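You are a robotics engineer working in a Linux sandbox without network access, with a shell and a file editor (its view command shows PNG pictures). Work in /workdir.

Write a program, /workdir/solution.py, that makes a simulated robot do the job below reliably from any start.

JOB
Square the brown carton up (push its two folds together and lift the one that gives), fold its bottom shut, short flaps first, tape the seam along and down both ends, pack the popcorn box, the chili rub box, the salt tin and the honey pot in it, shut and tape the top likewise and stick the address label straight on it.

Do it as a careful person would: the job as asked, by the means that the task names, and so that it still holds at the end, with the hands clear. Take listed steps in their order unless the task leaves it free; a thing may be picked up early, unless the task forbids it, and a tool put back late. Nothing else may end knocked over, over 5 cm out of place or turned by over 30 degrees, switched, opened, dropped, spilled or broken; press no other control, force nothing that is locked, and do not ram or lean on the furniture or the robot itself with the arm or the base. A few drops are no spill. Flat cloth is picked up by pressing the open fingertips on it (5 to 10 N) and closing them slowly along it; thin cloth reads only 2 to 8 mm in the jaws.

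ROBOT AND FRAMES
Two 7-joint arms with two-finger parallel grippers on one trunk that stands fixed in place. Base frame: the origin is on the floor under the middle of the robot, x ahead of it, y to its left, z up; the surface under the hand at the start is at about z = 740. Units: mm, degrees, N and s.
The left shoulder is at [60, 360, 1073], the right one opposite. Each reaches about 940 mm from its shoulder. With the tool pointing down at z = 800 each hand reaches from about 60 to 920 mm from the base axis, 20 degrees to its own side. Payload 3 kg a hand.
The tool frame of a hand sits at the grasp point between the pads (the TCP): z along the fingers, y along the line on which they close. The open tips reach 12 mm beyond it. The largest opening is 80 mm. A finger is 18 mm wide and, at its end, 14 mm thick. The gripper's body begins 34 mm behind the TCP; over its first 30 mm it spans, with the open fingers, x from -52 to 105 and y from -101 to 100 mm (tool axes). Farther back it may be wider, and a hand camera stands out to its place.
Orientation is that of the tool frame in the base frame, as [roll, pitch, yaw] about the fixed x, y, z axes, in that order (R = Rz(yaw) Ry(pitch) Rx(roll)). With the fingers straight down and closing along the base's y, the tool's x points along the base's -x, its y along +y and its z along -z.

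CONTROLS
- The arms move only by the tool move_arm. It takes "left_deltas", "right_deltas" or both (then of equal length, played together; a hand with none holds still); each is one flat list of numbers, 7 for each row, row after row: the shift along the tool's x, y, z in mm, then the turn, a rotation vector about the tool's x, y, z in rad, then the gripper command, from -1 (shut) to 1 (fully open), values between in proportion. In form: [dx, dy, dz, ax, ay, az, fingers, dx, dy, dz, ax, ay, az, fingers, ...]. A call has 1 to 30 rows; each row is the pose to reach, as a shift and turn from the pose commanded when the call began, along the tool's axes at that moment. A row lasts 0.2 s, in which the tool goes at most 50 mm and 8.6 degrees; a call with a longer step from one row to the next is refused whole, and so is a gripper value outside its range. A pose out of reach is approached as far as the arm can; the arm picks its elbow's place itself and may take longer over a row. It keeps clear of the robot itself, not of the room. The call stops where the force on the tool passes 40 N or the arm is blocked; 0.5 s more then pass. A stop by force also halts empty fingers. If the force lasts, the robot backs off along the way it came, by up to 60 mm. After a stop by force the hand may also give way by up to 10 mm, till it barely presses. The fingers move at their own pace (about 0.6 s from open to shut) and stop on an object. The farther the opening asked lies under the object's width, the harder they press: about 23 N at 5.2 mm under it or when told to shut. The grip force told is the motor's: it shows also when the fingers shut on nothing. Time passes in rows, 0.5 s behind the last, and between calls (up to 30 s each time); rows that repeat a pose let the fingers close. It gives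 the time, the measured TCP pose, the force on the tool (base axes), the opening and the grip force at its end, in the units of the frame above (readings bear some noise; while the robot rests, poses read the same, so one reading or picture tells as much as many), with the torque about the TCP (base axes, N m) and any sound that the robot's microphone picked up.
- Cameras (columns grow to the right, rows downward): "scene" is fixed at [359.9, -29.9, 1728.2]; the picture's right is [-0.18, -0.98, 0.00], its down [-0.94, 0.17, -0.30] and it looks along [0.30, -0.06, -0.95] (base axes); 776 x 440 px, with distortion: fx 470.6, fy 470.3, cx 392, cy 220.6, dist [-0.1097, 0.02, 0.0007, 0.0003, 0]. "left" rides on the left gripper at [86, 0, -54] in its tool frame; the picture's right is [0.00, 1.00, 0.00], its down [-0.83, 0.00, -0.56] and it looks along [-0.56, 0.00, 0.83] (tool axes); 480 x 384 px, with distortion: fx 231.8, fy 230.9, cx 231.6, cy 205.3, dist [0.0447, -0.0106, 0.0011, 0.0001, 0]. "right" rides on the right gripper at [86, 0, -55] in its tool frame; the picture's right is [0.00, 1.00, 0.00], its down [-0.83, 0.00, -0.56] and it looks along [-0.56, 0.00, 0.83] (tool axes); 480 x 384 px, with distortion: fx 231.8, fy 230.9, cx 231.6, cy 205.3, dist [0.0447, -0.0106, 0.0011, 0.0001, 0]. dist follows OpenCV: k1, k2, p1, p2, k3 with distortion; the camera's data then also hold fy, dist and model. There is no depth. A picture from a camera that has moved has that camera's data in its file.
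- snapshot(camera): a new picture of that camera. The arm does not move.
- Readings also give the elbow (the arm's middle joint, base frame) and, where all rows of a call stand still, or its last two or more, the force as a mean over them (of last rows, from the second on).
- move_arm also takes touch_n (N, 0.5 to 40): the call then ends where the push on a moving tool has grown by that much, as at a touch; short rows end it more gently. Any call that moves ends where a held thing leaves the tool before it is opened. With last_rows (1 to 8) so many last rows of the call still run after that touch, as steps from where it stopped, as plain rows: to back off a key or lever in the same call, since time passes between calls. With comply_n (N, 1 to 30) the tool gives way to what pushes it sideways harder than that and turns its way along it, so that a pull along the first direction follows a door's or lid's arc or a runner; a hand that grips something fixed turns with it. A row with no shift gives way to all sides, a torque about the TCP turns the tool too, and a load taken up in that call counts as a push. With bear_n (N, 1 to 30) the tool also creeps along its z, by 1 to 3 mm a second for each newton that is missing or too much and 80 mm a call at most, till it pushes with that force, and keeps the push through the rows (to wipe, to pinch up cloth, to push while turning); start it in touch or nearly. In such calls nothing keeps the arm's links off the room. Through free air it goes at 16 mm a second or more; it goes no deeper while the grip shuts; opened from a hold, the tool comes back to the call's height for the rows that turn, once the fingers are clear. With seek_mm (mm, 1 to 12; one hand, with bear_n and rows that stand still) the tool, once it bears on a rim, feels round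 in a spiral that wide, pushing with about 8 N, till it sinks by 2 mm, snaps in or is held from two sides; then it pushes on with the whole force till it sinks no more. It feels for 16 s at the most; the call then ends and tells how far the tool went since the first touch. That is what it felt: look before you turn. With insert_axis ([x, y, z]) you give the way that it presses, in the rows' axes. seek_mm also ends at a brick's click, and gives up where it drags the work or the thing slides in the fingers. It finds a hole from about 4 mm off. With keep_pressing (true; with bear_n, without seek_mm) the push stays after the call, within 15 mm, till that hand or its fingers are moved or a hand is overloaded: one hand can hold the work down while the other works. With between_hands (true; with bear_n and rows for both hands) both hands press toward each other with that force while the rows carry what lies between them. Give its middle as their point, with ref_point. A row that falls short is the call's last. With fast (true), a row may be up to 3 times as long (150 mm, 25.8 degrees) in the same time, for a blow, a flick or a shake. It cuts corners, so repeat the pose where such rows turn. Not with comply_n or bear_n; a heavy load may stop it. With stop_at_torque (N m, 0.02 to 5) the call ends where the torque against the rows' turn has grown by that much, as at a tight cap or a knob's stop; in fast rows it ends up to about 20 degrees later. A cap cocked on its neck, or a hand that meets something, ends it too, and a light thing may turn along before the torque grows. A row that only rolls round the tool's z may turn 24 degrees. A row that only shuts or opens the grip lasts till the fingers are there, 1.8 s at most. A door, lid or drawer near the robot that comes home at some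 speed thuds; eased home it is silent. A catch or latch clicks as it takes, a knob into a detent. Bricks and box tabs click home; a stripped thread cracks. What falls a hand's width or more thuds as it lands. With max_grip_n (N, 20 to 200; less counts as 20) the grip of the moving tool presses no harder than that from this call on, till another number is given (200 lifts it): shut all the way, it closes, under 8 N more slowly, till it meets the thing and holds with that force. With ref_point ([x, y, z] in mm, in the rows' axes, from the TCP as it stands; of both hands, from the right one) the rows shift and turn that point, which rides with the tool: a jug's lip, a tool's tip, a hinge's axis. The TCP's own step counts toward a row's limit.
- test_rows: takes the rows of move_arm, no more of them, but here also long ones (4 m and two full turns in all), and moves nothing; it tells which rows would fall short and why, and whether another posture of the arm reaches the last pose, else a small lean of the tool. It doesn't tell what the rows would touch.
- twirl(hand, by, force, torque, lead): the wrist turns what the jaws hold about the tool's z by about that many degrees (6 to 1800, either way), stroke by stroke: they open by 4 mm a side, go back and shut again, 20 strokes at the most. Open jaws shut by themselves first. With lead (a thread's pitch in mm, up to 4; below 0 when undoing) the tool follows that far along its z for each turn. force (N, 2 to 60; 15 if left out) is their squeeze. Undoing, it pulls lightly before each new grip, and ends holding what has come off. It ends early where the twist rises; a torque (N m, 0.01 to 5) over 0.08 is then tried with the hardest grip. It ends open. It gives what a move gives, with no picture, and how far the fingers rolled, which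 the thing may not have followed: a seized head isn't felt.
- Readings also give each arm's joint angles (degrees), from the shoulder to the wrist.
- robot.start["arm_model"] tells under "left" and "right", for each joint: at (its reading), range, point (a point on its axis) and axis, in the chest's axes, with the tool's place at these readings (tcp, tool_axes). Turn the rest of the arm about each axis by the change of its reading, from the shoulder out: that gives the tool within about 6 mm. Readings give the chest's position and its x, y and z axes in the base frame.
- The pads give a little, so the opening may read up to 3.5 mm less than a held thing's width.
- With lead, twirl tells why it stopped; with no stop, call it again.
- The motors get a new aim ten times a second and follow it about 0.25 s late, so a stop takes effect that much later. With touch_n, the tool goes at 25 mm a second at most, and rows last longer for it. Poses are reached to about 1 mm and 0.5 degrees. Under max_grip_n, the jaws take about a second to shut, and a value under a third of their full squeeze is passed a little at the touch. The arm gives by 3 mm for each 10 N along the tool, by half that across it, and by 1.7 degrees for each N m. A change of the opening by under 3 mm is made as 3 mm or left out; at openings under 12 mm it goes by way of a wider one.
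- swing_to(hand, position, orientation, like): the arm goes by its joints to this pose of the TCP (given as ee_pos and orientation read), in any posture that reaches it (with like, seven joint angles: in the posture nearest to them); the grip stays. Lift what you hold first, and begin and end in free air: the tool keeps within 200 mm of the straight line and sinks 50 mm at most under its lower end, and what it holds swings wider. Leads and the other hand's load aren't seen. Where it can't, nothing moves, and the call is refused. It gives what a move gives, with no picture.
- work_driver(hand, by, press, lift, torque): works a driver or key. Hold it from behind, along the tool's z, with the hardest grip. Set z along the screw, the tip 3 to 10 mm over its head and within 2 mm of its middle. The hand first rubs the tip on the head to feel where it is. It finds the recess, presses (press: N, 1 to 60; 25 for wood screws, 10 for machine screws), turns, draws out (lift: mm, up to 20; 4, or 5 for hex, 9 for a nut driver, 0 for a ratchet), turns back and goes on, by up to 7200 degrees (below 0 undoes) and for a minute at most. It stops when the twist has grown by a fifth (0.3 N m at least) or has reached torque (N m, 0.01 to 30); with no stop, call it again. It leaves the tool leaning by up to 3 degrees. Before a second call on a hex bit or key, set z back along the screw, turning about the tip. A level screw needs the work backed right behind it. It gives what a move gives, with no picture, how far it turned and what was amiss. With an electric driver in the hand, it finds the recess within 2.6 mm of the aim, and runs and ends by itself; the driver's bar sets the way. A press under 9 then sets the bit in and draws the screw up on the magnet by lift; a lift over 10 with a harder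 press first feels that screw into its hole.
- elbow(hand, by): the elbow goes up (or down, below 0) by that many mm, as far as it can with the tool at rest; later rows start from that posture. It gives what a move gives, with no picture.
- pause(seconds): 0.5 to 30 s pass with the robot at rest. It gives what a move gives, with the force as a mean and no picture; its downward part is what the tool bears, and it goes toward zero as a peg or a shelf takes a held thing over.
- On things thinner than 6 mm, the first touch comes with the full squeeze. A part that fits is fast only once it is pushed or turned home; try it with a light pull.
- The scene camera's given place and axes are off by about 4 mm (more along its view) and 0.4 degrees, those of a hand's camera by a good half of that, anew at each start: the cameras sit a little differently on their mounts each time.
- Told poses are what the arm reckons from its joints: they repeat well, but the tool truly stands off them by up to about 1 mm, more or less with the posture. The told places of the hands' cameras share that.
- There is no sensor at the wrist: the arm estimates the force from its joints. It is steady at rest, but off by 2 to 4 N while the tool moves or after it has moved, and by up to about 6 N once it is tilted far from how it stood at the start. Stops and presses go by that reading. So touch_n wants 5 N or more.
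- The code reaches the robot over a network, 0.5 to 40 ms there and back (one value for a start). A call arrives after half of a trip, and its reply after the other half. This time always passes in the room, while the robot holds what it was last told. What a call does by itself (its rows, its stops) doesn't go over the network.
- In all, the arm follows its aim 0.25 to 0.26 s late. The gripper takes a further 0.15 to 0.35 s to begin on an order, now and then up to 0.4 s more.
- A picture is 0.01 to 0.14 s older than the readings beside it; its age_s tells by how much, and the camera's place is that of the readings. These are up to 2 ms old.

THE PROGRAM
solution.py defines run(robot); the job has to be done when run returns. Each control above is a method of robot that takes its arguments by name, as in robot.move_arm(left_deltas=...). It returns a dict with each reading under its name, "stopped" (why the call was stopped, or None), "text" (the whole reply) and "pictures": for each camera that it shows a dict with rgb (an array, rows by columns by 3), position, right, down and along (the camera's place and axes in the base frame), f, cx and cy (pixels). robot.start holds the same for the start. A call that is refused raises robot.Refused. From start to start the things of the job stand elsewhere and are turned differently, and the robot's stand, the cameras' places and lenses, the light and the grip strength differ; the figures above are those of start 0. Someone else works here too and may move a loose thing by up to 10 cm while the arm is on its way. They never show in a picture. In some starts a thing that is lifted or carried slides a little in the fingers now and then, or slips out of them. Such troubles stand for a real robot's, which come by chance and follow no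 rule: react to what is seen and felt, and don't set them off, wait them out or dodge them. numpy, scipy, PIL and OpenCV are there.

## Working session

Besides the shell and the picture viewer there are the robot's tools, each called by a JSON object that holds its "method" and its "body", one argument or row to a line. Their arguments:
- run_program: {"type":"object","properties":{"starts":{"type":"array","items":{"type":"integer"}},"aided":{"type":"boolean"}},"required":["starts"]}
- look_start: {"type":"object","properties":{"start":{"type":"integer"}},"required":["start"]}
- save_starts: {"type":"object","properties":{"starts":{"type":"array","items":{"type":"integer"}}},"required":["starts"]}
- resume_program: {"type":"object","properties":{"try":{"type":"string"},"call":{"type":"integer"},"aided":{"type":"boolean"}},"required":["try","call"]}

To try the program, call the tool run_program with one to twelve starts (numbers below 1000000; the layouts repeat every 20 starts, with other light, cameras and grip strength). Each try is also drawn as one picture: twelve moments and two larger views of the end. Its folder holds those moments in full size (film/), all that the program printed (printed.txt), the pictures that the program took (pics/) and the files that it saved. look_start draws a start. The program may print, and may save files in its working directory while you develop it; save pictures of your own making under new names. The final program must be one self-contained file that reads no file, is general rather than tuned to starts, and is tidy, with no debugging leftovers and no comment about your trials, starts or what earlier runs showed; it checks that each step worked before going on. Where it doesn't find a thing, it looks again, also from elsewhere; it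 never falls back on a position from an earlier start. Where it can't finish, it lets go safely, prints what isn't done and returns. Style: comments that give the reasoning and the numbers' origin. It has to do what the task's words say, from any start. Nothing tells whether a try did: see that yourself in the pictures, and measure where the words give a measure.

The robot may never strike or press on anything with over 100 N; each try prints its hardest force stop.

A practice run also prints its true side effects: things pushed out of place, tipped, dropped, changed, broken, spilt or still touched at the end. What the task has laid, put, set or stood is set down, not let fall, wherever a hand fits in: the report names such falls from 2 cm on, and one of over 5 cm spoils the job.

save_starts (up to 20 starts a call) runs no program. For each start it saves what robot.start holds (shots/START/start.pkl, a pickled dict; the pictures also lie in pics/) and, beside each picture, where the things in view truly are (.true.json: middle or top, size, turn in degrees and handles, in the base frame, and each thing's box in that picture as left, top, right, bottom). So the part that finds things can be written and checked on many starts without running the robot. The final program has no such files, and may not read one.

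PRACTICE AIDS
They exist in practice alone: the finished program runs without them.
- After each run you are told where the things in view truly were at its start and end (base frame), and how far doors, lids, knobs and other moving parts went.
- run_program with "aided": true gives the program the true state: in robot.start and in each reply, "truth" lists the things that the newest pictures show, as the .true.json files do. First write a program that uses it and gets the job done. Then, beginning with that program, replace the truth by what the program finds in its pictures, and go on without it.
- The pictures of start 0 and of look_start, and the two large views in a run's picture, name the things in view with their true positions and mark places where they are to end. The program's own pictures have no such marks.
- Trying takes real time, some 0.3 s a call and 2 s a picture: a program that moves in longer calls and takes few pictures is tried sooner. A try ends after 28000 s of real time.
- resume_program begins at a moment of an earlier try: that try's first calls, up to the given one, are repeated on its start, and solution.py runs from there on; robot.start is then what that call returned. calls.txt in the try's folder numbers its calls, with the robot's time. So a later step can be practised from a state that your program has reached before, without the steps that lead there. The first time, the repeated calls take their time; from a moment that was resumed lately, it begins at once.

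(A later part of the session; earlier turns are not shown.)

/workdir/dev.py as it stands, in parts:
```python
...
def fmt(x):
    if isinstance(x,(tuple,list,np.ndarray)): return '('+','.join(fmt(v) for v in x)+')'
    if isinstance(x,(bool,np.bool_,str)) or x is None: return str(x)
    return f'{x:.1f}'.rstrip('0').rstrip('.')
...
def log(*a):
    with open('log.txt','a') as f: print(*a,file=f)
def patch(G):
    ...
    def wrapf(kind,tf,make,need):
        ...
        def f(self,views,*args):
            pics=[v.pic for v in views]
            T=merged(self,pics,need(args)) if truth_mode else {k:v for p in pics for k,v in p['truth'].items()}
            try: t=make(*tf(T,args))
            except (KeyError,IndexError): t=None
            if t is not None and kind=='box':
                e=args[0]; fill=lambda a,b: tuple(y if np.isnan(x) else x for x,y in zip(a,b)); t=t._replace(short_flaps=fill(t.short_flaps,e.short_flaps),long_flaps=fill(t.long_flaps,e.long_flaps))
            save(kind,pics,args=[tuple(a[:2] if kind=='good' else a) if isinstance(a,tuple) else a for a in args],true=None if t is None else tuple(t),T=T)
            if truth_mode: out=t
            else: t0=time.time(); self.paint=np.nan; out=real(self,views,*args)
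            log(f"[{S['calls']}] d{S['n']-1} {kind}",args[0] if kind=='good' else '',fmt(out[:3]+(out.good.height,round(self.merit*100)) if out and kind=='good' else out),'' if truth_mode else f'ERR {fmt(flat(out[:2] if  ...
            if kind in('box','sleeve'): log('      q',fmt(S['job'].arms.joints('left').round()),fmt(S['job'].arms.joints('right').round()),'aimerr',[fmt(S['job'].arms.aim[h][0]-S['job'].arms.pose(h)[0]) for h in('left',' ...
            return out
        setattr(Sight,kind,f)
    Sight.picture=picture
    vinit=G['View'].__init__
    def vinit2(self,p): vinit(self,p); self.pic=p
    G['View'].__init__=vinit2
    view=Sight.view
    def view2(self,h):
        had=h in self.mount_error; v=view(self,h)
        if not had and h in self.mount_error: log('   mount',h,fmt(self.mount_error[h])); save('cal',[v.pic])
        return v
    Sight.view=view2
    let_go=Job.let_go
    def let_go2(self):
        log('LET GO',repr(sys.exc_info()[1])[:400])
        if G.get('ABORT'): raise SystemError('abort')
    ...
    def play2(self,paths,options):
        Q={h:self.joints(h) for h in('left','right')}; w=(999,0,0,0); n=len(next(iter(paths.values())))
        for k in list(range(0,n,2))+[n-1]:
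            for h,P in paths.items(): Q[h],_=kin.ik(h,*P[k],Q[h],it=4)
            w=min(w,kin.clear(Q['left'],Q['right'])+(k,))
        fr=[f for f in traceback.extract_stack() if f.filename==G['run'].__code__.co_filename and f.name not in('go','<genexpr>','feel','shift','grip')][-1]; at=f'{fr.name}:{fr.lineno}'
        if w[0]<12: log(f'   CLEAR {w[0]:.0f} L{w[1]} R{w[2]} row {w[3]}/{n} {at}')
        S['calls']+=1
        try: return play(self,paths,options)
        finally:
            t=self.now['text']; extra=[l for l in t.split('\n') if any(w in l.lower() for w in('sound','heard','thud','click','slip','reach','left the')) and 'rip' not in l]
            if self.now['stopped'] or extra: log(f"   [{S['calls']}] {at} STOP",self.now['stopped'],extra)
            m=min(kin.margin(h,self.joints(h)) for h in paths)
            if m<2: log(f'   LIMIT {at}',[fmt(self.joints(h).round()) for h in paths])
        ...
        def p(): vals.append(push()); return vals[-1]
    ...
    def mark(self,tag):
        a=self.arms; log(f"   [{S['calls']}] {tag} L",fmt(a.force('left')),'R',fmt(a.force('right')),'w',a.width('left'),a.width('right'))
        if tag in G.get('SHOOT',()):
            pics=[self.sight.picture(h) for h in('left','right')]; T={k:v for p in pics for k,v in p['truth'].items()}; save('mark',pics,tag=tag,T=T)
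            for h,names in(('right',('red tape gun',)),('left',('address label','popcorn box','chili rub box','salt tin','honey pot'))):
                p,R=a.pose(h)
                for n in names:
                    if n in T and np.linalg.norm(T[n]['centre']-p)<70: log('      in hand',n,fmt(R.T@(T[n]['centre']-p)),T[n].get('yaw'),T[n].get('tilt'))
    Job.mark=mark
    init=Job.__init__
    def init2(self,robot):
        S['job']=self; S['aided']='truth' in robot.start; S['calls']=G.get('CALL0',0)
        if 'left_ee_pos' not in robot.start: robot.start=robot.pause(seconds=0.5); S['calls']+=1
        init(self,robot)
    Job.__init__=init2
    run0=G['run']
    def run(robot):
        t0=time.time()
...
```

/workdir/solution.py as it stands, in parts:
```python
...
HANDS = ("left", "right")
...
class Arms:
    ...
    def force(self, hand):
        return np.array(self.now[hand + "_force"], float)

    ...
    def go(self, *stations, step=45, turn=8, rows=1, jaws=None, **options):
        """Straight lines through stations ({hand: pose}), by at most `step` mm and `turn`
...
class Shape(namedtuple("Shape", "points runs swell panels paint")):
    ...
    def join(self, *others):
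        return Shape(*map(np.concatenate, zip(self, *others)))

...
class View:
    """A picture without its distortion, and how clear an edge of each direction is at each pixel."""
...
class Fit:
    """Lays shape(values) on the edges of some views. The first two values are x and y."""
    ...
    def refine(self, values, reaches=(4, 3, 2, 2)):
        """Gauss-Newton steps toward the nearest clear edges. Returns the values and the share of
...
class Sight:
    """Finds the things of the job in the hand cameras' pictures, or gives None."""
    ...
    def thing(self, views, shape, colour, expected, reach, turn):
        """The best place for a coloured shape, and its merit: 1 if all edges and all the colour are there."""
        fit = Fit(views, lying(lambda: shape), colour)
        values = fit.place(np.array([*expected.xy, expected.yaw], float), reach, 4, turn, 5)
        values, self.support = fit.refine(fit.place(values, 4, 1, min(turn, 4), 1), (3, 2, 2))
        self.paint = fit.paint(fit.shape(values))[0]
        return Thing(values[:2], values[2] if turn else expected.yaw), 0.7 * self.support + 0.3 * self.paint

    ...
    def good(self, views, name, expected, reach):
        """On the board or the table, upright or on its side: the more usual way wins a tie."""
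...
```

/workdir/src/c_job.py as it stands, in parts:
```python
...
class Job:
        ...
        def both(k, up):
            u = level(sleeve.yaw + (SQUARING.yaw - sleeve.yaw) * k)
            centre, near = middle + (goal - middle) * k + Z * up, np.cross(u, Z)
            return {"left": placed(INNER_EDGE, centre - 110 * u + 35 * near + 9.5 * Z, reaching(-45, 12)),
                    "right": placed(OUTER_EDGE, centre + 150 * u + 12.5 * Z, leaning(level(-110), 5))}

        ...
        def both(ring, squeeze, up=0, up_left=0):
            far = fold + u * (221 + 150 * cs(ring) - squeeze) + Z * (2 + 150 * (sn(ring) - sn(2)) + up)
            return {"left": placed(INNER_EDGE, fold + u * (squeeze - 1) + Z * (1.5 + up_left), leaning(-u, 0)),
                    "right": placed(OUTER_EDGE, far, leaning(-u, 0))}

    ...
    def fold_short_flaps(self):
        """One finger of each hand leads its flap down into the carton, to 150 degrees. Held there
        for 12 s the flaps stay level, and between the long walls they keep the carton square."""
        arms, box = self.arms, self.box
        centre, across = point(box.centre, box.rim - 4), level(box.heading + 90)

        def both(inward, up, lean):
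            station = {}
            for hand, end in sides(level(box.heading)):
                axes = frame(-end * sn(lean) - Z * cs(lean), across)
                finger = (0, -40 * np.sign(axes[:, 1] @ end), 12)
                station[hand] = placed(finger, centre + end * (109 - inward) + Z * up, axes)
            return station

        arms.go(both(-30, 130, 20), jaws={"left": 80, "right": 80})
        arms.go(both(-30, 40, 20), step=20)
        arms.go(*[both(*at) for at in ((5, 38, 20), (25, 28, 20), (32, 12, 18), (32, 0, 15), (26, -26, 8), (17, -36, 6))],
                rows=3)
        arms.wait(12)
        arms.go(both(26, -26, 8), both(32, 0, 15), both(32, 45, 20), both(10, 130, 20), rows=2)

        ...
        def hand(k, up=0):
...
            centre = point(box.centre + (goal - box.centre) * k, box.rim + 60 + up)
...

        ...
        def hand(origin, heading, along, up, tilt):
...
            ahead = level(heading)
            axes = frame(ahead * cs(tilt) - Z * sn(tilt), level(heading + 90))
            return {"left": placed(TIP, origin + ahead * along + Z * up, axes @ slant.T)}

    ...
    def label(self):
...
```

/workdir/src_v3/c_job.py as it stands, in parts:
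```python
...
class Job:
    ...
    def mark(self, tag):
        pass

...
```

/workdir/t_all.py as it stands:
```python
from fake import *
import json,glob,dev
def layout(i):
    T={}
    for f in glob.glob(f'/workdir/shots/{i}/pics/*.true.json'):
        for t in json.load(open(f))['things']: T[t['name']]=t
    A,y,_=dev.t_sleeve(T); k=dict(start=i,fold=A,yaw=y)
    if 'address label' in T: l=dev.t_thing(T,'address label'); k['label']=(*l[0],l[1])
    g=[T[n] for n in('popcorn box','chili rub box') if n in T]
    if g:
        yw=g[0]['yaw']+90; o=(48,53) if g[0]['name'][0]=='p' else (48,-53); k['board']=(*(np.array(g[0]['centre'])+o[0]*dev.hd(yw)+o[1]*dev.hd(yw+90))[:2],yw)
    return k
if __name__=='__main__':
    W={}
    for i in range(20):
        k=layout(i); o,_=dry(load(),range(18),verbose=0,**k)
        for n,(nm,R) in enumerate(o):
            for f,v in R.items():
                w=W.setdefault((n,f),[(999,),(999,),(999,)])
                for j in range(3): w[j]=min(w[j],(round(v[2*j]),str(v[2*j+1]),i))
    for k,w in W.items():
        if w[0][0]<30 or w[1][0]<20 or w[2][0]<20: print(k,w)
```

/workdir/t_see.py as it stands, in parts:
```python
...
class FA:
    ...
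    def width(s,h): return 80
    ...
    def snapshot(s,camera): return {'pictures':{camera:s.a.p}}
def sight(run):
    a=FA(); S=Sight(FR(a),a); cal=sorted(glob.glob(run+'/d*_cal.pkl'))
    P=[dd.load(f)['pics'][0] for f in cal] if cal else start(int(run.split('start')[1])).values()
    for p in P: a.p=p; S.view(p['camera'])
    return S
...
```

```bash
            # The carton's walls have their middle at 869; the tips press 25 below it, clear of the tape's side.
            across = level(heading + 90)
            turn, edge = turned(across, roll), np.sign(90.001 - lean)
            return {hand: placed((-9 * edge, 0, 12), point(xy, 869 + up) + side * half + turn @ Z * (9 * edge - 25),
                                 turn @ leaning(side, lean)) for hand, side in sides(across)}

        # First it is slid to the right, to make room for the left hand beside the feeder.
        across = level(box.heading + 90)
        here = (box.centre + across[:2] * min(0, (FLIP_AT - box.centre) @ across[:2] + 20), box.heading)
        arms.go(both(box.centre, box.heading, 130, 110, 40), jaws={"left": 80, "right": 80})
        arms.go(both(box.centre, box.heading, 35, 95, 40), both(box.centre, box.heading, 35, 80, 40), step=30)
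        arms.go(both(*here, 35, 80, 40), step=15)
        arms.go(both(*here, 25, 92, 45), both(*here, 0, 92, 75))
        half = arms.feel(lambda half: both(*here, 0, half, 75), (85, 77, 75, 73, 71, 69, 67),
                         lambda: (arms.force("left") - arms.force("right")) @ across / 2, 13)
        check(half is not None, "the carton is not between the hands")
        # Lifted by 90, its corners and flaps clear the table as it rolls.
        arms.go(*[both(here[0] + (FLIP_AT - here[0]) * k, box.heading * (1 - k), 90 * min(1, 2 * k), half,
                       75 + 15 * max(0, 2 * k - 1)) for k in np.linspace(0, 1, 11)[1:]])
        arms.go(*[both(FLIP_AT, 0, 90, half, 90, roll) for roll in np.linspace(0, 180, 27)[1:]])
        self.box, self.taped = Box(FLIP_AT, 0.0, 0.0, (0, 0), (0, 0), False), False
        # With no flaps under it, it now stands 76 lower.
        arms.go(*[both(FLIP_AT, 0, 90 - 70 * k, half, 90 + 15 * k, 180) for k in np.linspace(0, 1, 6)[1:]])
        arms.go(both(FLIP_AT, 0, -66, half, 105, 180), step=18)
        arms.go(both(FLIP_AT, 0, -76, half, 105, 180), step=3)
        arms.go(both(FLIP_AT, 0, -76, 100, 105, 180), step=4)
        arms.go(both(FLIP_AT, 0, 10, 135, 105, 180))
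        arms.go({hand: (point(FLIP_AT, 1040) + 230 * side, leaning(-X, 0)) for hand, side in sides(Y)})

    def pull_box(self, goal, heading):
        """Slides the carton by an upright flap: the right one or, if that hangs out, the near one."""
        arms, box = self.arms, self.box
        side, distance = (-90, 77) if box.long_flaps[1] > -25 else (180, 112)

        def hand(k, up=0):
            outward = box.heading + (heading - box.heading) * k + side
            centre = point(box.centre + (goal - box.centre) * k, box.rim + 60 + up)
            return {"right": (centre + distance * level(outward), leaning(level(outward - 90), 0))}

        arms.go({"left": (arms.aim["left"][0] + 120 * Y, arms.aim["left"][1]), **hand(0, 90)}, jaws={"right": 80})
        arms.go(hand(0), step=20)
        check(1 < arms.grip("right", 0) < 7, "the flap is not in the jaws")
        arms.go(*[hand(k / 12) for k in range(1, 13)])
        self.box = box._replace(centre=goal, heading=heading)
        arms.grip("right", 60)
        arms.go(hand(1, 90))

    # ------------------------------------------------------------------ taping
    # The roller touches an end wall at along = 122 either way, and the top at up = 12. Each leg of
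    # tape goes 50 down its end, nearly half the wall, as the leaflet shows.
    def stick_tape(self, seam):
        """Rolls the tape's end on the far wall. Pushed across its handle the gun pries the jaws
        open at about 5 N, so this goes by depth, not by force; tape that sticks is heard to unwind."""
        arms, gun = self.arms, seam.gun

        def carried(where, tail, pitch):
            return {"right": placed(ROLLER, np.array(where, float), reaching(tail, pitch))}

        # The gun is stood on its head close above the table, over free ground.
        arms.go(carried((720, -700, GUN_CARRIED), 150, 0), carried((600, -560, 800), 120, 50),
                carried((560, -420, 810), 100, 90))
        seam.sag = self.sight.gun_sag()
        arms.go(gun(-146, -47, 6, 125), gun(-143, -47, -4), step=35)
        for wall in (-112, -107):
            arms.go(gun(-135, -47, -10), gun(-126, -47, -10), step=6)
            arms.sounds.clear()
            arms.go(gun(wall, -47, -10), gun(wall, -20, -10), step=3)
            if "rip" in arms.sounds:
                break
            arms.go(gun(-135, -20, -10), step=6)
        check("rip" in arms.sounds, "the tape does not stick to the carton's end")
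        # A roller that is pressed into a corner jams, so it goes round with a few mm to spare.
        arms.go(gun(-119, -5, -10), gun(-123, 5, -10), gun(-121, 14, -10), gun(-113, 20, -5), rows=3)

    def run_tape(self, seam):
        """Rolls along the top with 7 N or more. Once the tape holds the flaps, at the middle, the
        left hand gets out of the gun's way and goes on holding the carton from the side."""
        arms, gun = self.arms, seam.gun
        press = arms.feel(lambda up: gun(-104, up, 0), (22, 18, 15, 12, 9, 7, 5, 3), lambda: arms.force("right")[2], 7)
        check(press is not None, "the roller does not meet the carton's top")
        seam.roller[0] -= max(0, press - 9)  # an early touch tells how far the gun has slid out of the jaws
        press = min(press, 9)
        arms.go(gun(8, press, 0), step=6)
        self.box = self.box._replace(long_flaps=(90, 90))
        arms.go(seam.hold_both(85, 20), step=6)
        arms.go(seam.hold_both(150, 100), seam.hold_side(80, 60), seam.hold_side(25))
        held = arms.feel(seam.hold_side, (15, -6, -9, -11, -13, -15, -17), lambda: arms.force("left")[2], 16)
        check(held is not None, "the left hand does not meet the carton's top")
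        arms.go(*[gun(along, press + up, tilt) for along, up, tilt in (
            (40, 0, 5), (60, 0, 10), (80, 2, 10), (100, 3, 10), (112, 4, 15), (122, 4, 15))],
            gun(132, 6, 30), gun(134, -5, 55), gun(128, -10, 62), rows=3)

    def cut_tape(self, seam):
        """Rolls down the near end and tips the gun back till its blade, which meets the wall at a
        tilt of about 40, is heard to cut. If it has not, it does as the gun is drawn off."""
        arms, gun = self.arms, seam.gun
        arms.sounds.clear()
        arms.go(gun(118, -10, 62), gun(118, -51, 62), step=4)
        stuck = "rip" in arms.sounds
        arms.sounds.clear()
        for along, tilt in ((120, 56), (122, 50), (124, 44), (125, 40), (126, 36)):
            arms.go(gun(along, -51, tilt), step=4, turn=3)
            if "snap" in arms.sounds:
                break
        arms.go(gun(145, -51, tilt), gun(180, -40, 30), step=5)
        arms.go(gun(170, 90, 10))
        check(stuck, "the tape has not gone down the near end")
        check("snap" in arms.sounds, "the tape is not cut")

    def tape_seam(self, gun_to):
        """The left hand holds flaps and carton down with 20 N against the roller's push and the tape's pull."""
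        arms, seam = self.arms, Seam(self.box)
        arms.go(seam.hold_both(85, 130))
        arms.go(seam.hold_both(85, 56), step=20)
        held = arms.feel(partial(seam.hold_both, 85), (50, *range(-9, -22, -2)), lambda: arms.force("left")[2], 20)
        check(held is not None, "the flaps are not under the left hand")
        self.take_gun()
        self.stick_tape(seam)
        self.run_tape(seam)
        self.cut_tape(seam)
        self.taped = True
        arms.go({"right": (np.array([520.0, -450.0, 1150.0]), frame(seam.left, Z)), **seam.hold_side(120)})
        arms.go(GUN_HIGH)
        self.lay_gun(gun_to)

    # ------------------------------------------------------------------ packing
    def see_good(self, name):
        """The search takes in the board, all within 100 of it, and the way to the carton."""
        self.arms.go(RIGHT_ASIDE)
        return self.see_thing("left", (np.array([705.0, 5.0, 990.0]), reaching(0, 15)),
                              lambda views, expected: self.sight.good(views, name, expected, 200),
                              Thing(np.array([755.0, 60.0]), 0.0))

    def take_good(self, name, far):
        """Looks again from close by and once more before the jaws shut, as it may be moved meanwhile."""
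        arms, how = self.arms, PACKING[name]

        def at(lying, up):
            away = lying.xy - LEFT_SHOULDER
            # The wrist turns from -55 to 125. A can is taken along the arm's line, or after a miss askew.
            yaw = (lying.yaw + 55) % 180 - 55
            if lying.good.form == "can":
                yaw = np.degrees(np.arctan2(away[1], away[0])) + (0, 40, -15)[self.missed_grips % 3]
            offset = min(how.grip_offset, lying.good.depth / 2 - 12)
            lean = max(how.pick_lean, (np.linalg.norm(away) - 785) / 4.2)  # each degree reaches 4.2 mm farther
            height = lying.floor + lying.good.height - how.grip_depth + up
            return {"left": (point(lying.xy, height) + offset * level(yaw), reaching(yaw, lean))}

        arms.go(at(far, 170), at(far, 75))
        lying = self.sight.good(self.views + [self.sight.view("left")], name, far, 24)
        check(lying, f"the {name} is no longer under the hand")
        arms.go(at(lying, 36), step=12)
        arms.go(at(lying, 0), step=5, touch_n=8)
        down = arms.pose("left")[0][2] < at(lying, 7)["left"][0][2]
        self.missed_grips += not down
        check(down, f"the fingers have met something at the {name}")
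        check(self.sight.still_there([self.sight.view("left")], lying), f"the {name} is not between the fingers")
        check(abs(arms.grip("left", 0) - lying.good.width + 1) < 4, f"the {name} is not in the jaws")
        self.good_held, self.missed_grips = at(lying, 0), 0
        arms.shift(left=(990 - arms.aim["left"][0][2]) * Z)
        return lying.good

    def stow_good(self, name, good):
        """Over the short flaps, which stand 920 high, and down till it is felt to rest. If it meets
        something on the way, it is tried again a little to the left."""
        arms, box, how = self.arms, self.box, PACKING[name]

        def in_box(underside, nudge=0):
            across = level(box.heading - 90) * (how.across + nudge)
            return {"left": (point(box.centre, underside + good.height - how.grip_depth) + across,
                             reaching(box.heading - 90, how.place_lean))}

        arms.go(in_box(955))
        for nudge in (0, -4):
            arms.go(in_box(box.rim + 22, nudge), step=15)
            if not arms.go(in_box(how.floor + 18, nudge), step=5, touch_n=8):
                check(arms.go(in_box(TABLE, nudge), step=2, touch_n=6), f"the {name} finds no rest in the carton")
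                break
        check(arms.pose("left")[0][2] + how.grip_depth < box.rim + 2, f"the {name} stands out of the carton")
        arms.grip("left", min(80, good.width + 16))
        self.good_held = None
        arms.go(in_box(955, nudge), step=20)

    def return_good(self):
        arms, (where, axes) = self.arms, self.good_held["left"]
        arms.shift(left=max(0, 990 - arms.aim["left"][0][2]) * Z)
        arms.go({"left": (point(where, 990), axes)}, {"left": (where + 20 * Z, axes)}, step=30)
        arms.go({"left": (where - 4 * Z, axes)}, step=2, touch_n=6)

    # ------------------------------------------------------------------ the label
    def carry_label(self):
        """The label, 114 by 76, juts out of its feeder toward the robot. It is taken by that end,
        peeled off upward and laid, free end first, on the left flap from the seam to the edge."""
        arms, box = self.arms, self.box
        arms.go(RIGHT_ASIDE)
        label = self.see_thing("left", (np.array([540.0, 110.0, 1010.0]), leaning(Y, 0)),
                               lambda views, expected: self.sight.label(views, expected, FEEDER),
                               Thing(np.array([530.0, 50.0]), 0.0))
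        check(label, "the label is not to be seen")
        slant = turned(Y, -max(0, -8 - label.yaw))  # the wrist comes no farther round than to -8 degrees

        def hand(origin, heading, along, up, tilt):
            """The fingers point along the heading, `tilt` below level, one over the other."""
            ahead = level(heading)
            axes = frame(ahead * cs(tilt) - Z * sn(tilt), level(heading + 90))
            return {"left": placed(TIP, origin + ahead * along + Z * up, axes @ slant.T)}

        end = point(label.xy, FEEDER) - 57 * level(label.yaw)
        arms.grip("left", 32)
        arms.swing("left", hand(end, label.yaw, -20, 140, 28)["left"], [50, 23, 0, 142, -125, 50, 75])
        arms.go(hand(end, label.yaw, -30, 50, 28))
        arms.go(hand(end, label.yaw, -22, 18, 28), step=15)
        arms.go(hand(end, label.yaw, 13, 7, 28), step=6)
        arms.grip("left", 0)
        arms.go(*[hand(end, label.yaw, along, up, 28) for along, up in ((15, 15), (20, 35), (26, 60), (28, 90), (28, 150))],
                rows=4)
        # Its free end now hangs about 71 ahead of the tips and 70 below them, and sticks where it lands.
        spot = point(box.centre, box.rim + 2) + 36 * level(box.heading + 90)
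        arms.go(hand(spot, box.heading, -14, 130, 28))
        arms.go(*[hand(spot, box.heading, *at) for at in ((-14, 78, 28), (-14, 68, 28), (-26, 54, 32), (-34, 40, 38),
                                                          (-39, 30, 42), (-39, 22, 45))], step=4)
        # The lower finger is drawn out from under the glue along its own length.
        arms.grip("left", 16)
        self.label_carried = True
        arms.go(*[hand(spot, box.heading, along, up, 45) for along, up in ((-48, 25), (-58, 32), (-70, 42))], step=3)
        arms.go(hand(spot, box.heading, -90, 70, 45), hand(spot, box.heading, -90, 180, 45))
        arms.swing("left", *REST["left"])

    def see_label(self):
        box = self.see_box()
        return self.sight.label(self.views, Thing(box.centre, box.heading), box.rim + 2)

    def press_label(self, label):
        """Dabs it down at six places, with two fingers and 7 N."""
        arms, top, across = self.arms, point(label.xy, self.box.rim + 2), level(label.yaw + 90)

        def dab(aside, up):
            return {"left": placed(TIP, top + across * aside + Z * up, leaning(across, 0))}

        arms.go({**dab(0, 60), **RIGHT_ASIDE}, jaws={"left": 60})
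        arms.go(dab(0, 12), step=20)
        up = arms.feel(partial(dab, 0), (10, -3, -5, -7, -9), lambda: arms.force("left")[2], 7)
        check(up is not None, "the label is not under the fingers")
        for aside in (22, -22):
            arms.go(dab(0, 10), dab(aside, 10), dab(aside, up), dab(aside, up), dab(aside, 10), step=6)
        arms.go(dab(0, 120))

    # ------------------------------------------------------------------ the steps, each with its check
    # A step goes by the carton's state as last seen, so that it can be repeated after a failure.
    def place_sleeve(self):
        for _ in range(4):
            sleeve = self.see_sleeve()
            if np.linalg.norm(sleeve.fold - SQUARING.fold) < 12 and abs(sleeve.yaw - SQUARING.yaw) < 3.5:
                return
            self.drag_sleeve()
            self.sleeve = SQUARING
        raise Trouble("the flat carton does not follow the fingers")

    def square_up(self):
        if self.sleeve.ring < 8:
            self.place_sleeve()
            self.pop_sleeve()
            check(self.see_sleeve(ring=16).ring >= 8, "the carton has not opened")
        if self.sleeve.ring < 62:
            self.overbend_sleeve()
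            check(self.see_sleeve(ring=80).ring >= 62, "the carton has sprung back")

    def stand_up(self):
        if not self.box:
            self.stand_sleeve()
        self.see_box()

    def bring(self, goal, heading):
        for _ in range(3):
            if self.box.is_at(goal, heading):
                return
            self.pull_box(goal, heading)
            self.see_box()
        check(self.box.is_at(goal, heading), "the carton does not follow the hand")

    def shut_short_flaps(self):
        self.fold_short_flaps()
        check(min(self.see_box(skew=0, short_flaps=(90, 90)).short_flaps) > 83, "the short flaps stand up again")

    def shut_long_flaps(self):
        if min(self.box.long_flaps) < -30:
            self.raise_long_flaps()
            check(min(self.see_box(long_flaps=(0, 0)).long_flaps) > -30, "the long flaps hang out again")
        if max(self.box.long_flaps) < 25:
            self.bring(TAPE_AT, TAPE_HEADING)
        self.fold_long_flaps()
        check(min(self.see_box(long_flaps=(48, 48)).long_flaps) > 35, "the long flaps stand up again")

    def tape(self):
        if not self.taped:
            self.move_gun(GUN_REST)
            self.tape_seam(GUN_REST if self.box.bottom_up else self.gun_home)
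        box = self.see_box()
        seam = point(box.centre, box.rim + 2) + np.outer(np.arange(-100, 101, 10), level(box.heading))
        self.taped = np.any([view.shows("orange", seam) for view in self.views], axis=0).mean() > 0.8
        check(self.taped, "there is no tape along the seam")

    def turn_over(self):
        if self.box.bottom_up:
            self.flip_box()
        self.see_box()

    def open_wide(self):
        self.bring(PACK_AT, FOLD_HEADING)
        self.splay_long_flaps()
        check(max(self.see_box(long_flaps=(-70, -70)).long_flaps) < -55, "the long flaps stand up again")

    def pack(self, name):
        lying, lost_at = self.see_good(name), self.good_lost_at
        if lost_at is None or self.box.gap(lying.xy if lying else lost_at) > 10:  # else it has slipped into the carton
            if lying and self.box.gap(lying.xy, overhang=75) < 125:  # the hand's body needs that much room
                self.bring(CLEAR_OF_GOODS, FOLD_HEADING)
                lying = self.see_good(name)
            check(lying, f"the {name} is not to be seen")
            good = self.take_good(name, lying)
            if not self.box.is_at(PACK_AT, FOLD_HEADING):
                self.pull_box(PACK_AT, FOLD_HEADING)
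                self.arms.go(RIGHT_ASIDE)
            self.stow_good(name, good)
        self.good_lost_at = None

    def label(self):
        if not self.label_carried:
            self.carry_label()
        label = self.see_label()
        self.label_carried = bool(label)
        check(label, "the label is not on the carton")
        self.press_label(label)
        label = self.see_label()
        check(label and abs(label.yaw - self.box.heading) < 8, "the label does not lie straight")

    # ------------------------------------------------------------------ all of it
    def let_go(self):
        """Sets down what is held, frees both hands and brings them to rest high over the table.
        What has slipped out is to be looked for under the hand."""
        arms = self.arms
        arms.settle()
        slipped = "left the tool" in arms.now["text"]
        with suppress(Trouble):
            if self.gun_held and not slipped:
                arms.shift(right=max(0, 1100 - arms.aim["right"][0][2]) * Z)
                arms.go(GUN_HIGH)
                self.lay_gun(GUN_REST)
            if self.good_held and not slipped:
                self.return_good()
                self.good_held = None
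        if self.gun_held:
            self.gun = Thing(np.minimum(arms.aim["right"][0][:2], (640, -400)), 0.0)
        if self.good_held:
            self.good_lost_at = arms.aim["left"][0][:2]
        self.gun_held, self.good_held = False, None
        with suppress(Trouble):
            arms.go(dict(arms.aim), rows=4, jaws={hand: min(80, arms.width(hand) + 20) for hand in HANDS})
        for hand in HANDS:
            with suppress(Trouble):  # a leaning hand first backs off along its fingers
                fingers = arms.aim[hand][1][:, 2]
                arms.shift(**{hand: 30 * Z if fingers[2] < -0.9 else 10 * Z - 40 * fingers})
        for hand in HANDS:
            with suppress(Trouble):
                arms.shift(**{hand: max(0, 1080 - arms.aim[hand][0][2]) * Z})
        for hand, (pose, like) in REST.items():
            with suppress(Trouble):
                arms.swing(hand, pose, like)

    def steps(self):
        def shut(end):
            return [(f"fold the {end}'s short flaps", self.shut_short_flaps),
                    (f"fold the {end}'s long flaps", self.shut_long_flaps), (f"tape the {end}", self.tape)]

        return [("lay the tape gun aside", partial(self.move_gun, GUN_REST)),
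                ("square the carton up", self.square_up), ("stand it bottom up", self.stand_up), *shut("bottom"),
                ("turn the carton over", self.turn_over), ("open its top wide", self.open_wide),
                *[(f"pack the {name}", partial(self.pack, name)) for name in PACKING],
                ("look at the packed carton", self.see_box), *shut("top"),
                ("put the tape gun back", lambda: self.move_gun(self.gun_home)), ("stick the label on", self.label)]

    def insist(self, name, step):
        """Gives a step five tries, with a fresh look at the carton before each new one."""
        for failures in range(5):
            try:
                if failures:
                    self.see_box() if self.box else self.see_sleeve()
                step()
                return True
            except Trouble as trouble:
                print(f"Trouble as I {name}: {trouble}")
                self.let_go()
        return False

    def run(self):
        steps = self.steps()
        for number, (name, step) in enumerate(steps):
            if not self.insist(name, step):
                print("Not done:", "; ".join(name for name, _ in steps[number:]))
                return
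        print("The carton is packed, taped and labelled.")


def run(robot):
    Job(robot).run()
E
awk 'length>120{print FILENAME":"FNR": "length}' src/*.py
```

```text
src/c_job.py:287: 122
src/c_job.py:568: 124
```

```bash
cd /workdir && export OMP_NUM_THREADS=1 && grep -h 'feel press_label' runs/065*/log.txt; python - <<'E'
s=open('src/c_job.py').read()
def rep(a,b):
    global s
    assert s.count(a)==1,(s.count(a),a)
    s=s.replace(a,b)
rep('''            # The carton's walls have their middle at 869; the tips press 25 below it, clear of the tape's side.
''','''            # The tips press 25 below the walls' middle (869), so that the hands clear the table afterwards.
''')
rep('''        arms.go(*[both(*at) for at in ((5, 38, 20), (25, 28, 20), (32, 12, 18), (32, 0, 15), (26, -26, 8), (17, -36, 6))],
                rows=3)
''','''        arms.go(*[both(*at) for at in ((5, 38, 20), (25, 28, 20), (32, 12, 18), (32, 0, 15), (26, -26, 8),
                                       (17, -36, 6))], rows=3)
''')
rep('''        arms.go(*[hand(end, label.yaw, along, up, 28) for along, up in ((15, 15), (20, 35), (26, 60), (28, 90), (28, 150))],
                rows=4)
''','''        arms.go(*[hand(end, label.yaw, *at, 28) for at in ((15, 15), (20, 35), (26, 60), (28, 90), (28, 150))], rows=4)
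''')
rep('''        slipped = "left the tool" in arms.now["text"]
        with suppress(Trouble):
            if self.gun_held and not slipped:''','''        slipped = {hand: f"({hand} hand): the held thing left" in arms.now["text"] for hand in HANDS}
        with suppress(Trouble):
            if self.gun_held and not slipped["right"]:''')
rep('''self.good_held and not slipped:''','''self.good_held and not slipped["left"]:''')
open('src/c_job.py','w').write(s)

s=open('dev.py').read()
rep('''            else: t0=time.time(); self.paint=np.nan; out=real(self,views,*args)
''','''            else: S['sup']=[]; S['merit']=[]; out=real(self,views,*args)
''')
rep('''fmt(out[:3]+(out.good.height,round(self.merit*100)) if out and kind=='good' else out)''','''fmt(out[:3]+(out.good.height,) if out and kind=='good' else out)''')
rep(''' s{self.support:.2f}'+('' if np.isnan(self.paint) else f' p{self.paint:.2f}'))''',''' s{[round(float(x),2) for x in S["merit"] or S["sup"]]}')''')
rep('''    Sight.picture=picture
''','''    Sight.picture=picture
    S['sup']=[]; S['merit']=[]; refine=G['Fit'].refine; thing=Sight.thing
    def refine2(*a): r=refine(*a); S['sup'].append(r[1]); return r
    def thing2(*a): r=thing(*a); S['merit'].append(r[1]); return r
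    G['Fit'].refine=refine2; Sight.thing=thing2
''')
rep('''            if self.now['stopped'] or extra: log(f"   [{S['calls']}] {at} STOP",self.now['stopped'],extra)
''','''            snd=' '.join(l[6:].strip() for l in t.split('\\n') if l.startswith('heard')); extra=[l[:150] for l in extra if not l.startswith('heard') and not l.startswith('stopped')]
            if self.now['stopped'] or extra: log(f"   [{S['calls']}] {at} STOP",(self.now['stopped'] or '').split(';')[0].replace('stopped in ','').replace('the force on the tool ',''),extra or '',snd)
            elif fr.name in G.get('TRACE',()) or snd.replace('rip','').strip(' ,'): log(f"    . [{S['calls']}] {at} L",fmt(self.force('left')),'R',fmt(self.force('right')),self.width('left'),self.width('right'),snd)
''')
rep('''    Job.mark=mark
''','''    def after(nm):
        f=getattr(Job,nm)
        def g(self,*a): r=f(self,*a); mark(self,nm); return r
        setattr(Job,nm,g)
    for nm in G.get('SHOOT',()): after(nm)
''')
open('dev.py','w').write(s)
s=open('t_see.py').read()
s=s.replace('''def sight(run):''','''_r=Fit.refine; LAST={}
def _r2(*a): r=_r(*a); LAST['sup']=r[1]; Sight.support=r[1]; return r
Fit.refine=_r2
_vi=View.__init__
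def _vi2(s,p):
    _vi(s,p); K=np.array([[p["f"],0,p["cx"]],[0,p["fy"],p["cy"]],[0,0,1]]); s.rgb=cv2.undistort(np.asarray(p['rgb'],np.float32),K,np.array(p['dist'],float))
View.__init__=_vi2
def sight(run):''')
open('t_see.py','w').write(s)
E
cat > x_shoot.py <<'E'
SHOOT=('stow_good',); TRACE=('stick_tape','cut_tape')
E
./mk.sh dev x_shoot.py && python -m pyflakes solution.py 2>/dev/null | head; timeout 550 python t_all.py
```

```text
   feel press_label -3 (7.4)
   feel press_label -5 (6.2,9.5)
   feel press_label -3 (8.2)
   feel press_label -3 (8.1)
   feel press_label -5 (6.9,10.1)
(1, 'overbend_sleeve') [(122, '(24, 12)', 0), (34, 'l4', 0), (8, 'l20feeder', 9)]
(2, 'stand_sleeve') [(218, '(18, 18)', 0), (26, 'r4', 0), (-2, 'r20table', 0)]
(5, 'run_tape') [(21, '(24, 0)', 0), (15, 'r4', 0), (102, 'l20feeder', 12)]
(5, 'cut_tape') [(93, '(45, 16)', 3), (14, 'r4', 0), (102, 'l20feeder', 12)]
(6, 'flip_box') [(142, '(16, 14)', 0), (19, 'l2', 2), (10, 'l25feeder', 12)]
(8, 'take_good') [(413, '(13, 18)', 9), (47, 'l2', 9), (8, 'l18feeder', 15)]
(9, 'take_good') [(443, '(13, 18)', 2), (46, 'l7', 5), (10, 'l12goods', 0)]
(10, 'take_good') [(416, '(13, 18)', 7), (27, 'l2', 9), (14, 'l10goods', 0)]
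(10, 'stow_good') [(169, '(13, 18)', 0), (19, 'l4', 0), (55, 'l18table', 0)]
(15, 'run_tape') [(21, '(24, 0)', 0), (17, 'r4', 0), (28, 'l20feeder', 12)]
(15, 'cut_tape') [(105, '(45, 16)', 0), (17, 'r4', 0), (28, 'l20feeder', 12)]
(17, 'carry_label') [(109, '(26, 43)', 13), (16, 'l4', 17), (56, 'l0table', 2)]
```

{"method": "run_program", "body": {
  "starts": [41,42,47,48,60,64,65,69,71,72],
  "aided": true
}}

```text
start 41: the program ran to its end; ended at 963 s after 502 calls; force stops 1, the hardest at 40 N; side effects: none; picture: runs/071_start41/film.png
truly, at the start (base frame, mm): brown carton middle [680.0, -177.0, 742.0], turned -110.0 degrees; popcorn box middle [706.0, 23.0, 771.0], turned -94.0 degrees; brown carton inside top [636.0, -161.0, 818.0], turned -110.0 degrees; chili rub box middle [714.0, 129.0, 768.0], turned -94.0 degrees; salt tin middle [802.0, 19.0, 772.0], turned -94.0 degrees; honey pot middle [809.0, 119.0, 775.0], turned -94.0 degrees; address label middle [532.0, 60.0, 815.0], turned -76.0 degrees; brown carton back bottom flap middle [543.0, -287.0, 751.0], turned to 0.0 degrees (shut 90.0, open 0.0); brown carton back wall middle [628.0, -318.0, 751.0], turned to 178.0 degrees (shut 90.0, open 0.0); label feeder middle [557.0, 66.0, 777.0], turned -76.0 degrees; brown carton right bottom flap middle [534.0, -321.0, 744.0], turned to -0.0 degrees (shut 90.0, open 0.0); brown carton right wall middle [616.0, -351.0, 744.0], turned to 2.0 degrees (shut 90.0, open 0.0); brown carton back top flap middle [714.0, -349.0, 751.0], turned to 0.0 degrees (shut 90.0, open 0.0); brown carton front bottom flap middle [594.0, -146.0, 742.0], turned to 0.0 degrees (shut 90.0, open 0.0); brown carton right top flap middle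 [699.0, -381.0, 744.0], turned to -0.0 degrees (shut 90.0, open 0.0); brown carton left bottom flap middle [610.0, -114.0, 748.0], turned to 0.0 degrees (shut 90.0, open 0.0)
truly, at the end (base frame, mm): brown carton middle [588.0, -140.0, 795.0], turned 10.0 degrees; address label middle [596.0, -181.0, 850.0], turned -80.0 degrees; brown carton front top flap middle [595.0, -178.0, 848.0], turned to 90.4 degrees (shut 90.0, open 0.0); brown carton back top flap middle [610.0, -253.0, 848.0], turned to 90.2 degrees (shut 90.0, open 0.0); brown carton right top flap middle [675.0, -203.0, 843.0], turned to 91.2 degrees (shut 90.0, open 0.0); brown carton left top flap middle [530.0, -228.0, 842.0], turned to 93.3 degrees (shut 90.0, open 0.0); brown carton back wall middle [617.0, -291.0, 795.0], turned to 90.7 degrees (shut 90.0, open 0.0); brown carton right wall middle [713.0, -196.0, 795.0], turned to 89.3 degrees (shut 90.0, open 0.0); brown carton left wall middle [493.0, -235.0, 795.0], turned to 89.3 degrees (shut 90.0, open 0.0); label feeder middle [557.0, 66.0, 777.0], turned -76.0 degrees
truly, parts that move: brown carton back bottom flap turns from 90 (shut) to 0 (open) degrees: 0 at the start, 0 to 90.6 on the way, 90 at the end; brown carton back wall turns from 90 (shut) to 0 (open) degrees: 178 at the start, 45 to 178 on the way, 90.7 at the end; brown carton right bottom flap turns from 90 (shut) to 0 (open) degrees: -0 at the start, -0.6 to 155.5 on the way, 89.9 at the end; brown carton right wall turns from 90 (shut) to 0 (open) degrees: 2 at the start, 2 to 135 on the way, 89.3 at the end; brown carton back top flap turns from 90 (shut) to 0 (open) degrees: 0 at the start, -120.7 to 90.4 on the way, 90.2 at the end; brown carton front bottom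 flap turns from 90 (shut) to 0 (open) degrees: 0 at the start, 0 to 90.5 on the way, 90 at the end; brown carton right top flap turns from 90 (shut) to 0 (open) degrees: -0 at the start, -0 to 148.2 on the way, 91.2 at the end; brown carton left bottom flap turns from 90 (shut) to 0 (open) degrees: 0 at the start, 0 to 145.5 on the way, 89.7 at the end
Trouble as I square the carton up: stopped in row 6 (left hand): the force on the tool passed its limit at 40 N (the readings are from after the stop); the commanded pose is now the measured one
Trouble as I pack the honey pot: the honey pot is no longer under the hand
Trouble as I fold the top's long flaps: the long flaps stand up again
Trouble as I fold the top's long flaps: the long flaps stand up again
Trouble as I fold the top's long flaps: the long flaps hang out again
Trouble as I fold the top's long flaps: the long flaps stand up again
The carton is packed, taped and labelled.

start 42: the program ran to its end; ended at 740 s after 374 calls; force stops 0; side effects: none; picture: runs/071_start42/film.png
truly, at the start (base frame, mm): brown carton middle [612.0, -204.0, 742.0], turned -107.0 degrees; popcorn box middle [711.0, 33.0, 771.0], turned -91.0 degrees; brown carton inside top [567.0, -190.0, 818.0], turned -107.0 degrees; chili rub box middle [712.0, 139.0, 768.0], turned -91.0 degrees; salt tin middle [807.0, 34.0, 772.0], turned -91.0 degrees; honey pot middle [808.0, 134.0, 775.0], turned -91.0 degrees; address label middle [551.0, 49.0, 815.0], turned -92.0 degrees; brown carton back wall middle [568.0, -347.0, 751.0], turned to 178.0 degrees (shut 90.0, open 0.0); brown carton right wall middle [558.0, -381.0, 744.0], turned to 2.0 degrees (shut 90.0, open 0.0); brown carton back bottom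 flap middle [481.0, -320.0, 751.0], turned to 0.0 degrees (shut 90.0, open 0.0); brown carton back top flap middle [655.0, -374.0, 751.0], turned to 0.0 degrees (shut 90.0, open 0.0); brown carton right bottom flap middle [474.0, -355.0, 744.0], turned to -0.0 degrees (shut 90.0, open 0.0); brown carton left wall middle [622.0, -170.0, 748.0], turned to 2.0 degrees (shut 90.0, open 0.0); brown carton front bottom flap middle [525.0, -177.0, 742.0], turned to 0.0 degrees (shut 90.0, open 0.0); brown carton front top flap middle [699.0, -230.0, 742.0], turned to 0.0 degrees (shut 90.0, open 0.0); brown carton left bottom flap middle [539.0, -145.0, 748.0], turned to 0.0 degrees (shut 90.0, open 0.0)
truly, at the end (base frame, mm): brown carton middle [586.0, -140.0, 795.0], turned 11.0 degrees; address label middle [592.0, -180.0, 850.0], turned -79.0 degrees; brown carton front top flap middle [593.0, -177.0, 848.0], turned to 90.4 degrees (shut 90.0, open 0.0); brown carton back top flap middle [608.0, -253.0, 848.0], turned to 90.2 degrees (shut 90.0, open 0.0); brown carton right top flap middle [673.0, -202.0, 844.0], turned to 90.7 degrees (shut 90.0, open 0.0); brown carton left top flap middle [528.0, -228.0, 843.0], turned to 92.3 degrees (shut 90.0, open 0.0); brown carton back wall middle [615.0, -290.0, 795.0], turned to 90.5 degrees (shut 90.0, open 0.0); brown carton right wall middle [710.0, -194.0, 795.0], turned to 89.5 degrees (shut 90.0, open 0.0); brown carton left wall middle [491.0, -236.0, 795.0], turned to 89.5 degrees (shut 90.0, open 0.0); label feeder middle [577.0, 49.0, 777.0], turned -92.0 degrees; red tape gun middle [657.0, -571.0, 769.0], turned -6.0 degrees
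truly, parts that move: brown carton back wall turns from 90 (shut) to 0 (open) degrees: 178 at the start, 45 to 178 on the way, 90.5 at the end; brown carton right wall turns from 90 (shut) to 0 (open) degrees: 2 at the start, 2 to 135 on the way, 89.5 at the end; brown carton back bottom flap turns from 90 (shut) to 0 (open) degrees: 0 at the start, 0 to 90.4 on the way, 90 at the end; brown carton back top flap turns from 90 (shut) to 0 (open) degrees: 0 at the start, -120 to 90.4 on the way, 90.2 at the end; brown carton right bottom flap turns from 90 (shut) to 0 (open) degrees: -0 at the start, -0.4 to 157 on the way, 91.8 at the end; brown carton left wall turns from 90 (shut) to 0 (open) degrees: 2 at the start, 2 to 135 on the way, 89.5 at the end; brown carton front bottom flap turns from 90 (shut) to 0 (open) degrees: 0 at the start, 0 to 90.3 on the way, 90 at the end; brown carton front top flap turns from 90 (shut) to 0 (open) degrees: 0 at the start, -122 to 90.4 on the way, 90.4 at the end
The carton is packed, taped and labelled.

start 47: the program ran to its end; ended at 752 s after 382 calls; force stops 0; side effects: none; picture: runs/071_start47/film.png
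truly, at the start (base frame, mm): brown carton middle [670.0, -190.0, 742.0], turned -100.0 degrees; popcorn box middle [705.0, 12.0, 771.0], turned -95.0 degrees; brown carton inside top [624.0, -182.0, 818.0], turned -100.0 degrees; chili rub box middle [714.0, 118.0, 768.0], turned -95.0 degrees; salt tin middle [801.0, 6.0, 772.0], turned -95.0 degrees; honey pot middle [810.0, 106.0, 775.0], turned -95.0 degrees; address label middle [537.0, 69.0, 815.0], turned -103.0 degrees; brown carton back bottom flap middle [554.0, -322.0, 751.0], turned to 0.0 degrees (shut 90.0, open 0.0); label feeder middle [562.0, 63.0, 777.0], turned -103.0 degrees; brown carton front bottom flap middle [580.0, -175.0, 742.0], turned to 0.0 degrees (shut 90.0, open 0.0); brown carton left bottom flap middle [590.0, -141.0, 748.0], turned to 0.0 degrees (shut 90.0, open 0.0); brown carton right bottom flap middle [552.0, -358.0, 744.0], turned to -0.0 degrees (shut 90.0, open 0.0); brown carton back wall middle [644.0, -338.0, 751.0], turned to 178.0 degrees (shut 90.0, open 0.0); brown carton left wall middle [676.0, -156.0, 748.0], turned to 2.0 degrees (shut 90.0, open 0.0); brown carton right wall middle [638.0, -373.0, 744.0], turned to 2.0 degrees (shut 90.0, open 0.0); brown carton back top flap middle [734.0, -354.0, 751.0], turned to 0.0 degrees (shut 90.0, open 0.0)
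truly, at the end (base frame, mm): brown carton middle [582.0, -140.0, 795.0], turned 11.0 degrees; address label middle [594.0, -181.0, 850.0], turned -79.0 degrees; brown carton front top flap middle [589.0, -178.0, 848.0], turned to 90.3 degrees (shut 90.0, open 0.0); brown carton back top flap middle [611.0, -252.0, 848.0], turned to 90.2 degrees (shut 90.0, open 0.0); brown carton right top flap middle [673.0, -202.0, 844.0], turned to 90.7 degrees (shut 90.0, open 0.0); brown carton left top flap middle [527.0, -228.0, 843.0], turned to 92.4 degrees (shut 90.0, open 0.0); brown carton back wall middle [618.0, -290.0, 795.0], turned to 92.5 degrees (shut 90.0, open 0.0); brown carton right wall middle [710.0, -193.0, 795.0], turned to 87.5 degrees (shut 90.0, open 0.0); brown carton left wall middle [490.0, -237.0, 795.0], turned to 87.5 degrees (shut 90.0, open 0.0); label feeder middle [562.0, 63.0, 777.0], turned -103.0 degrees; red tape gun middle [660.0, -566.0, 769.0], turned -7.0 degrees
truly, parts that move: brown carton back bottom flap turns from 90 (shut) to 0 (open) degrees: 0 at the start, -0.1 to 90.3 on the way, 90 at the end; brown carton front bottom flap turns from 90 (shut) to 0 (open) degrees: 0 at the start, 0 to 90.4 on the way, 90 at the end; brown carton left bottom flap turns from 90 (shut) to 0 (open) degrees: 0 at the start, 0 to 155.4 on the way, 89.7 at the end; brown carton right bottom flap turns from 90 (shut) to 0 (open) degrees: -0 at the start, -0.1 to 146.2 on the way, 89.8 at the end; brown carton back wall turns from 90 (shut) to 0 (open) degrees: 178 at the start, 45 to 178 on the way, 92.5 at the end; brown carton left wall turns from 90 (shut) to 0 (open) degrees: 2 at the start, 2 to 135 on the way, 87.5 at the end; brown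 carton right wall turns from 90 (shut) to 0 (open) degrees: 2 at the start, 2 to 135 on the way, 87.5 at the end; brown carton back top flap turns from 90 (shut) to 0 (open) degrees: 0 at the start, -121.5 to 90.4 on the way, 90.2 at the end
The carton is packed, taped and labelled.

start 48: the program ran to its end; ended at 518 s after 275 calls; force stops 0; side effects: none; picture: runs/071_start48/film.png
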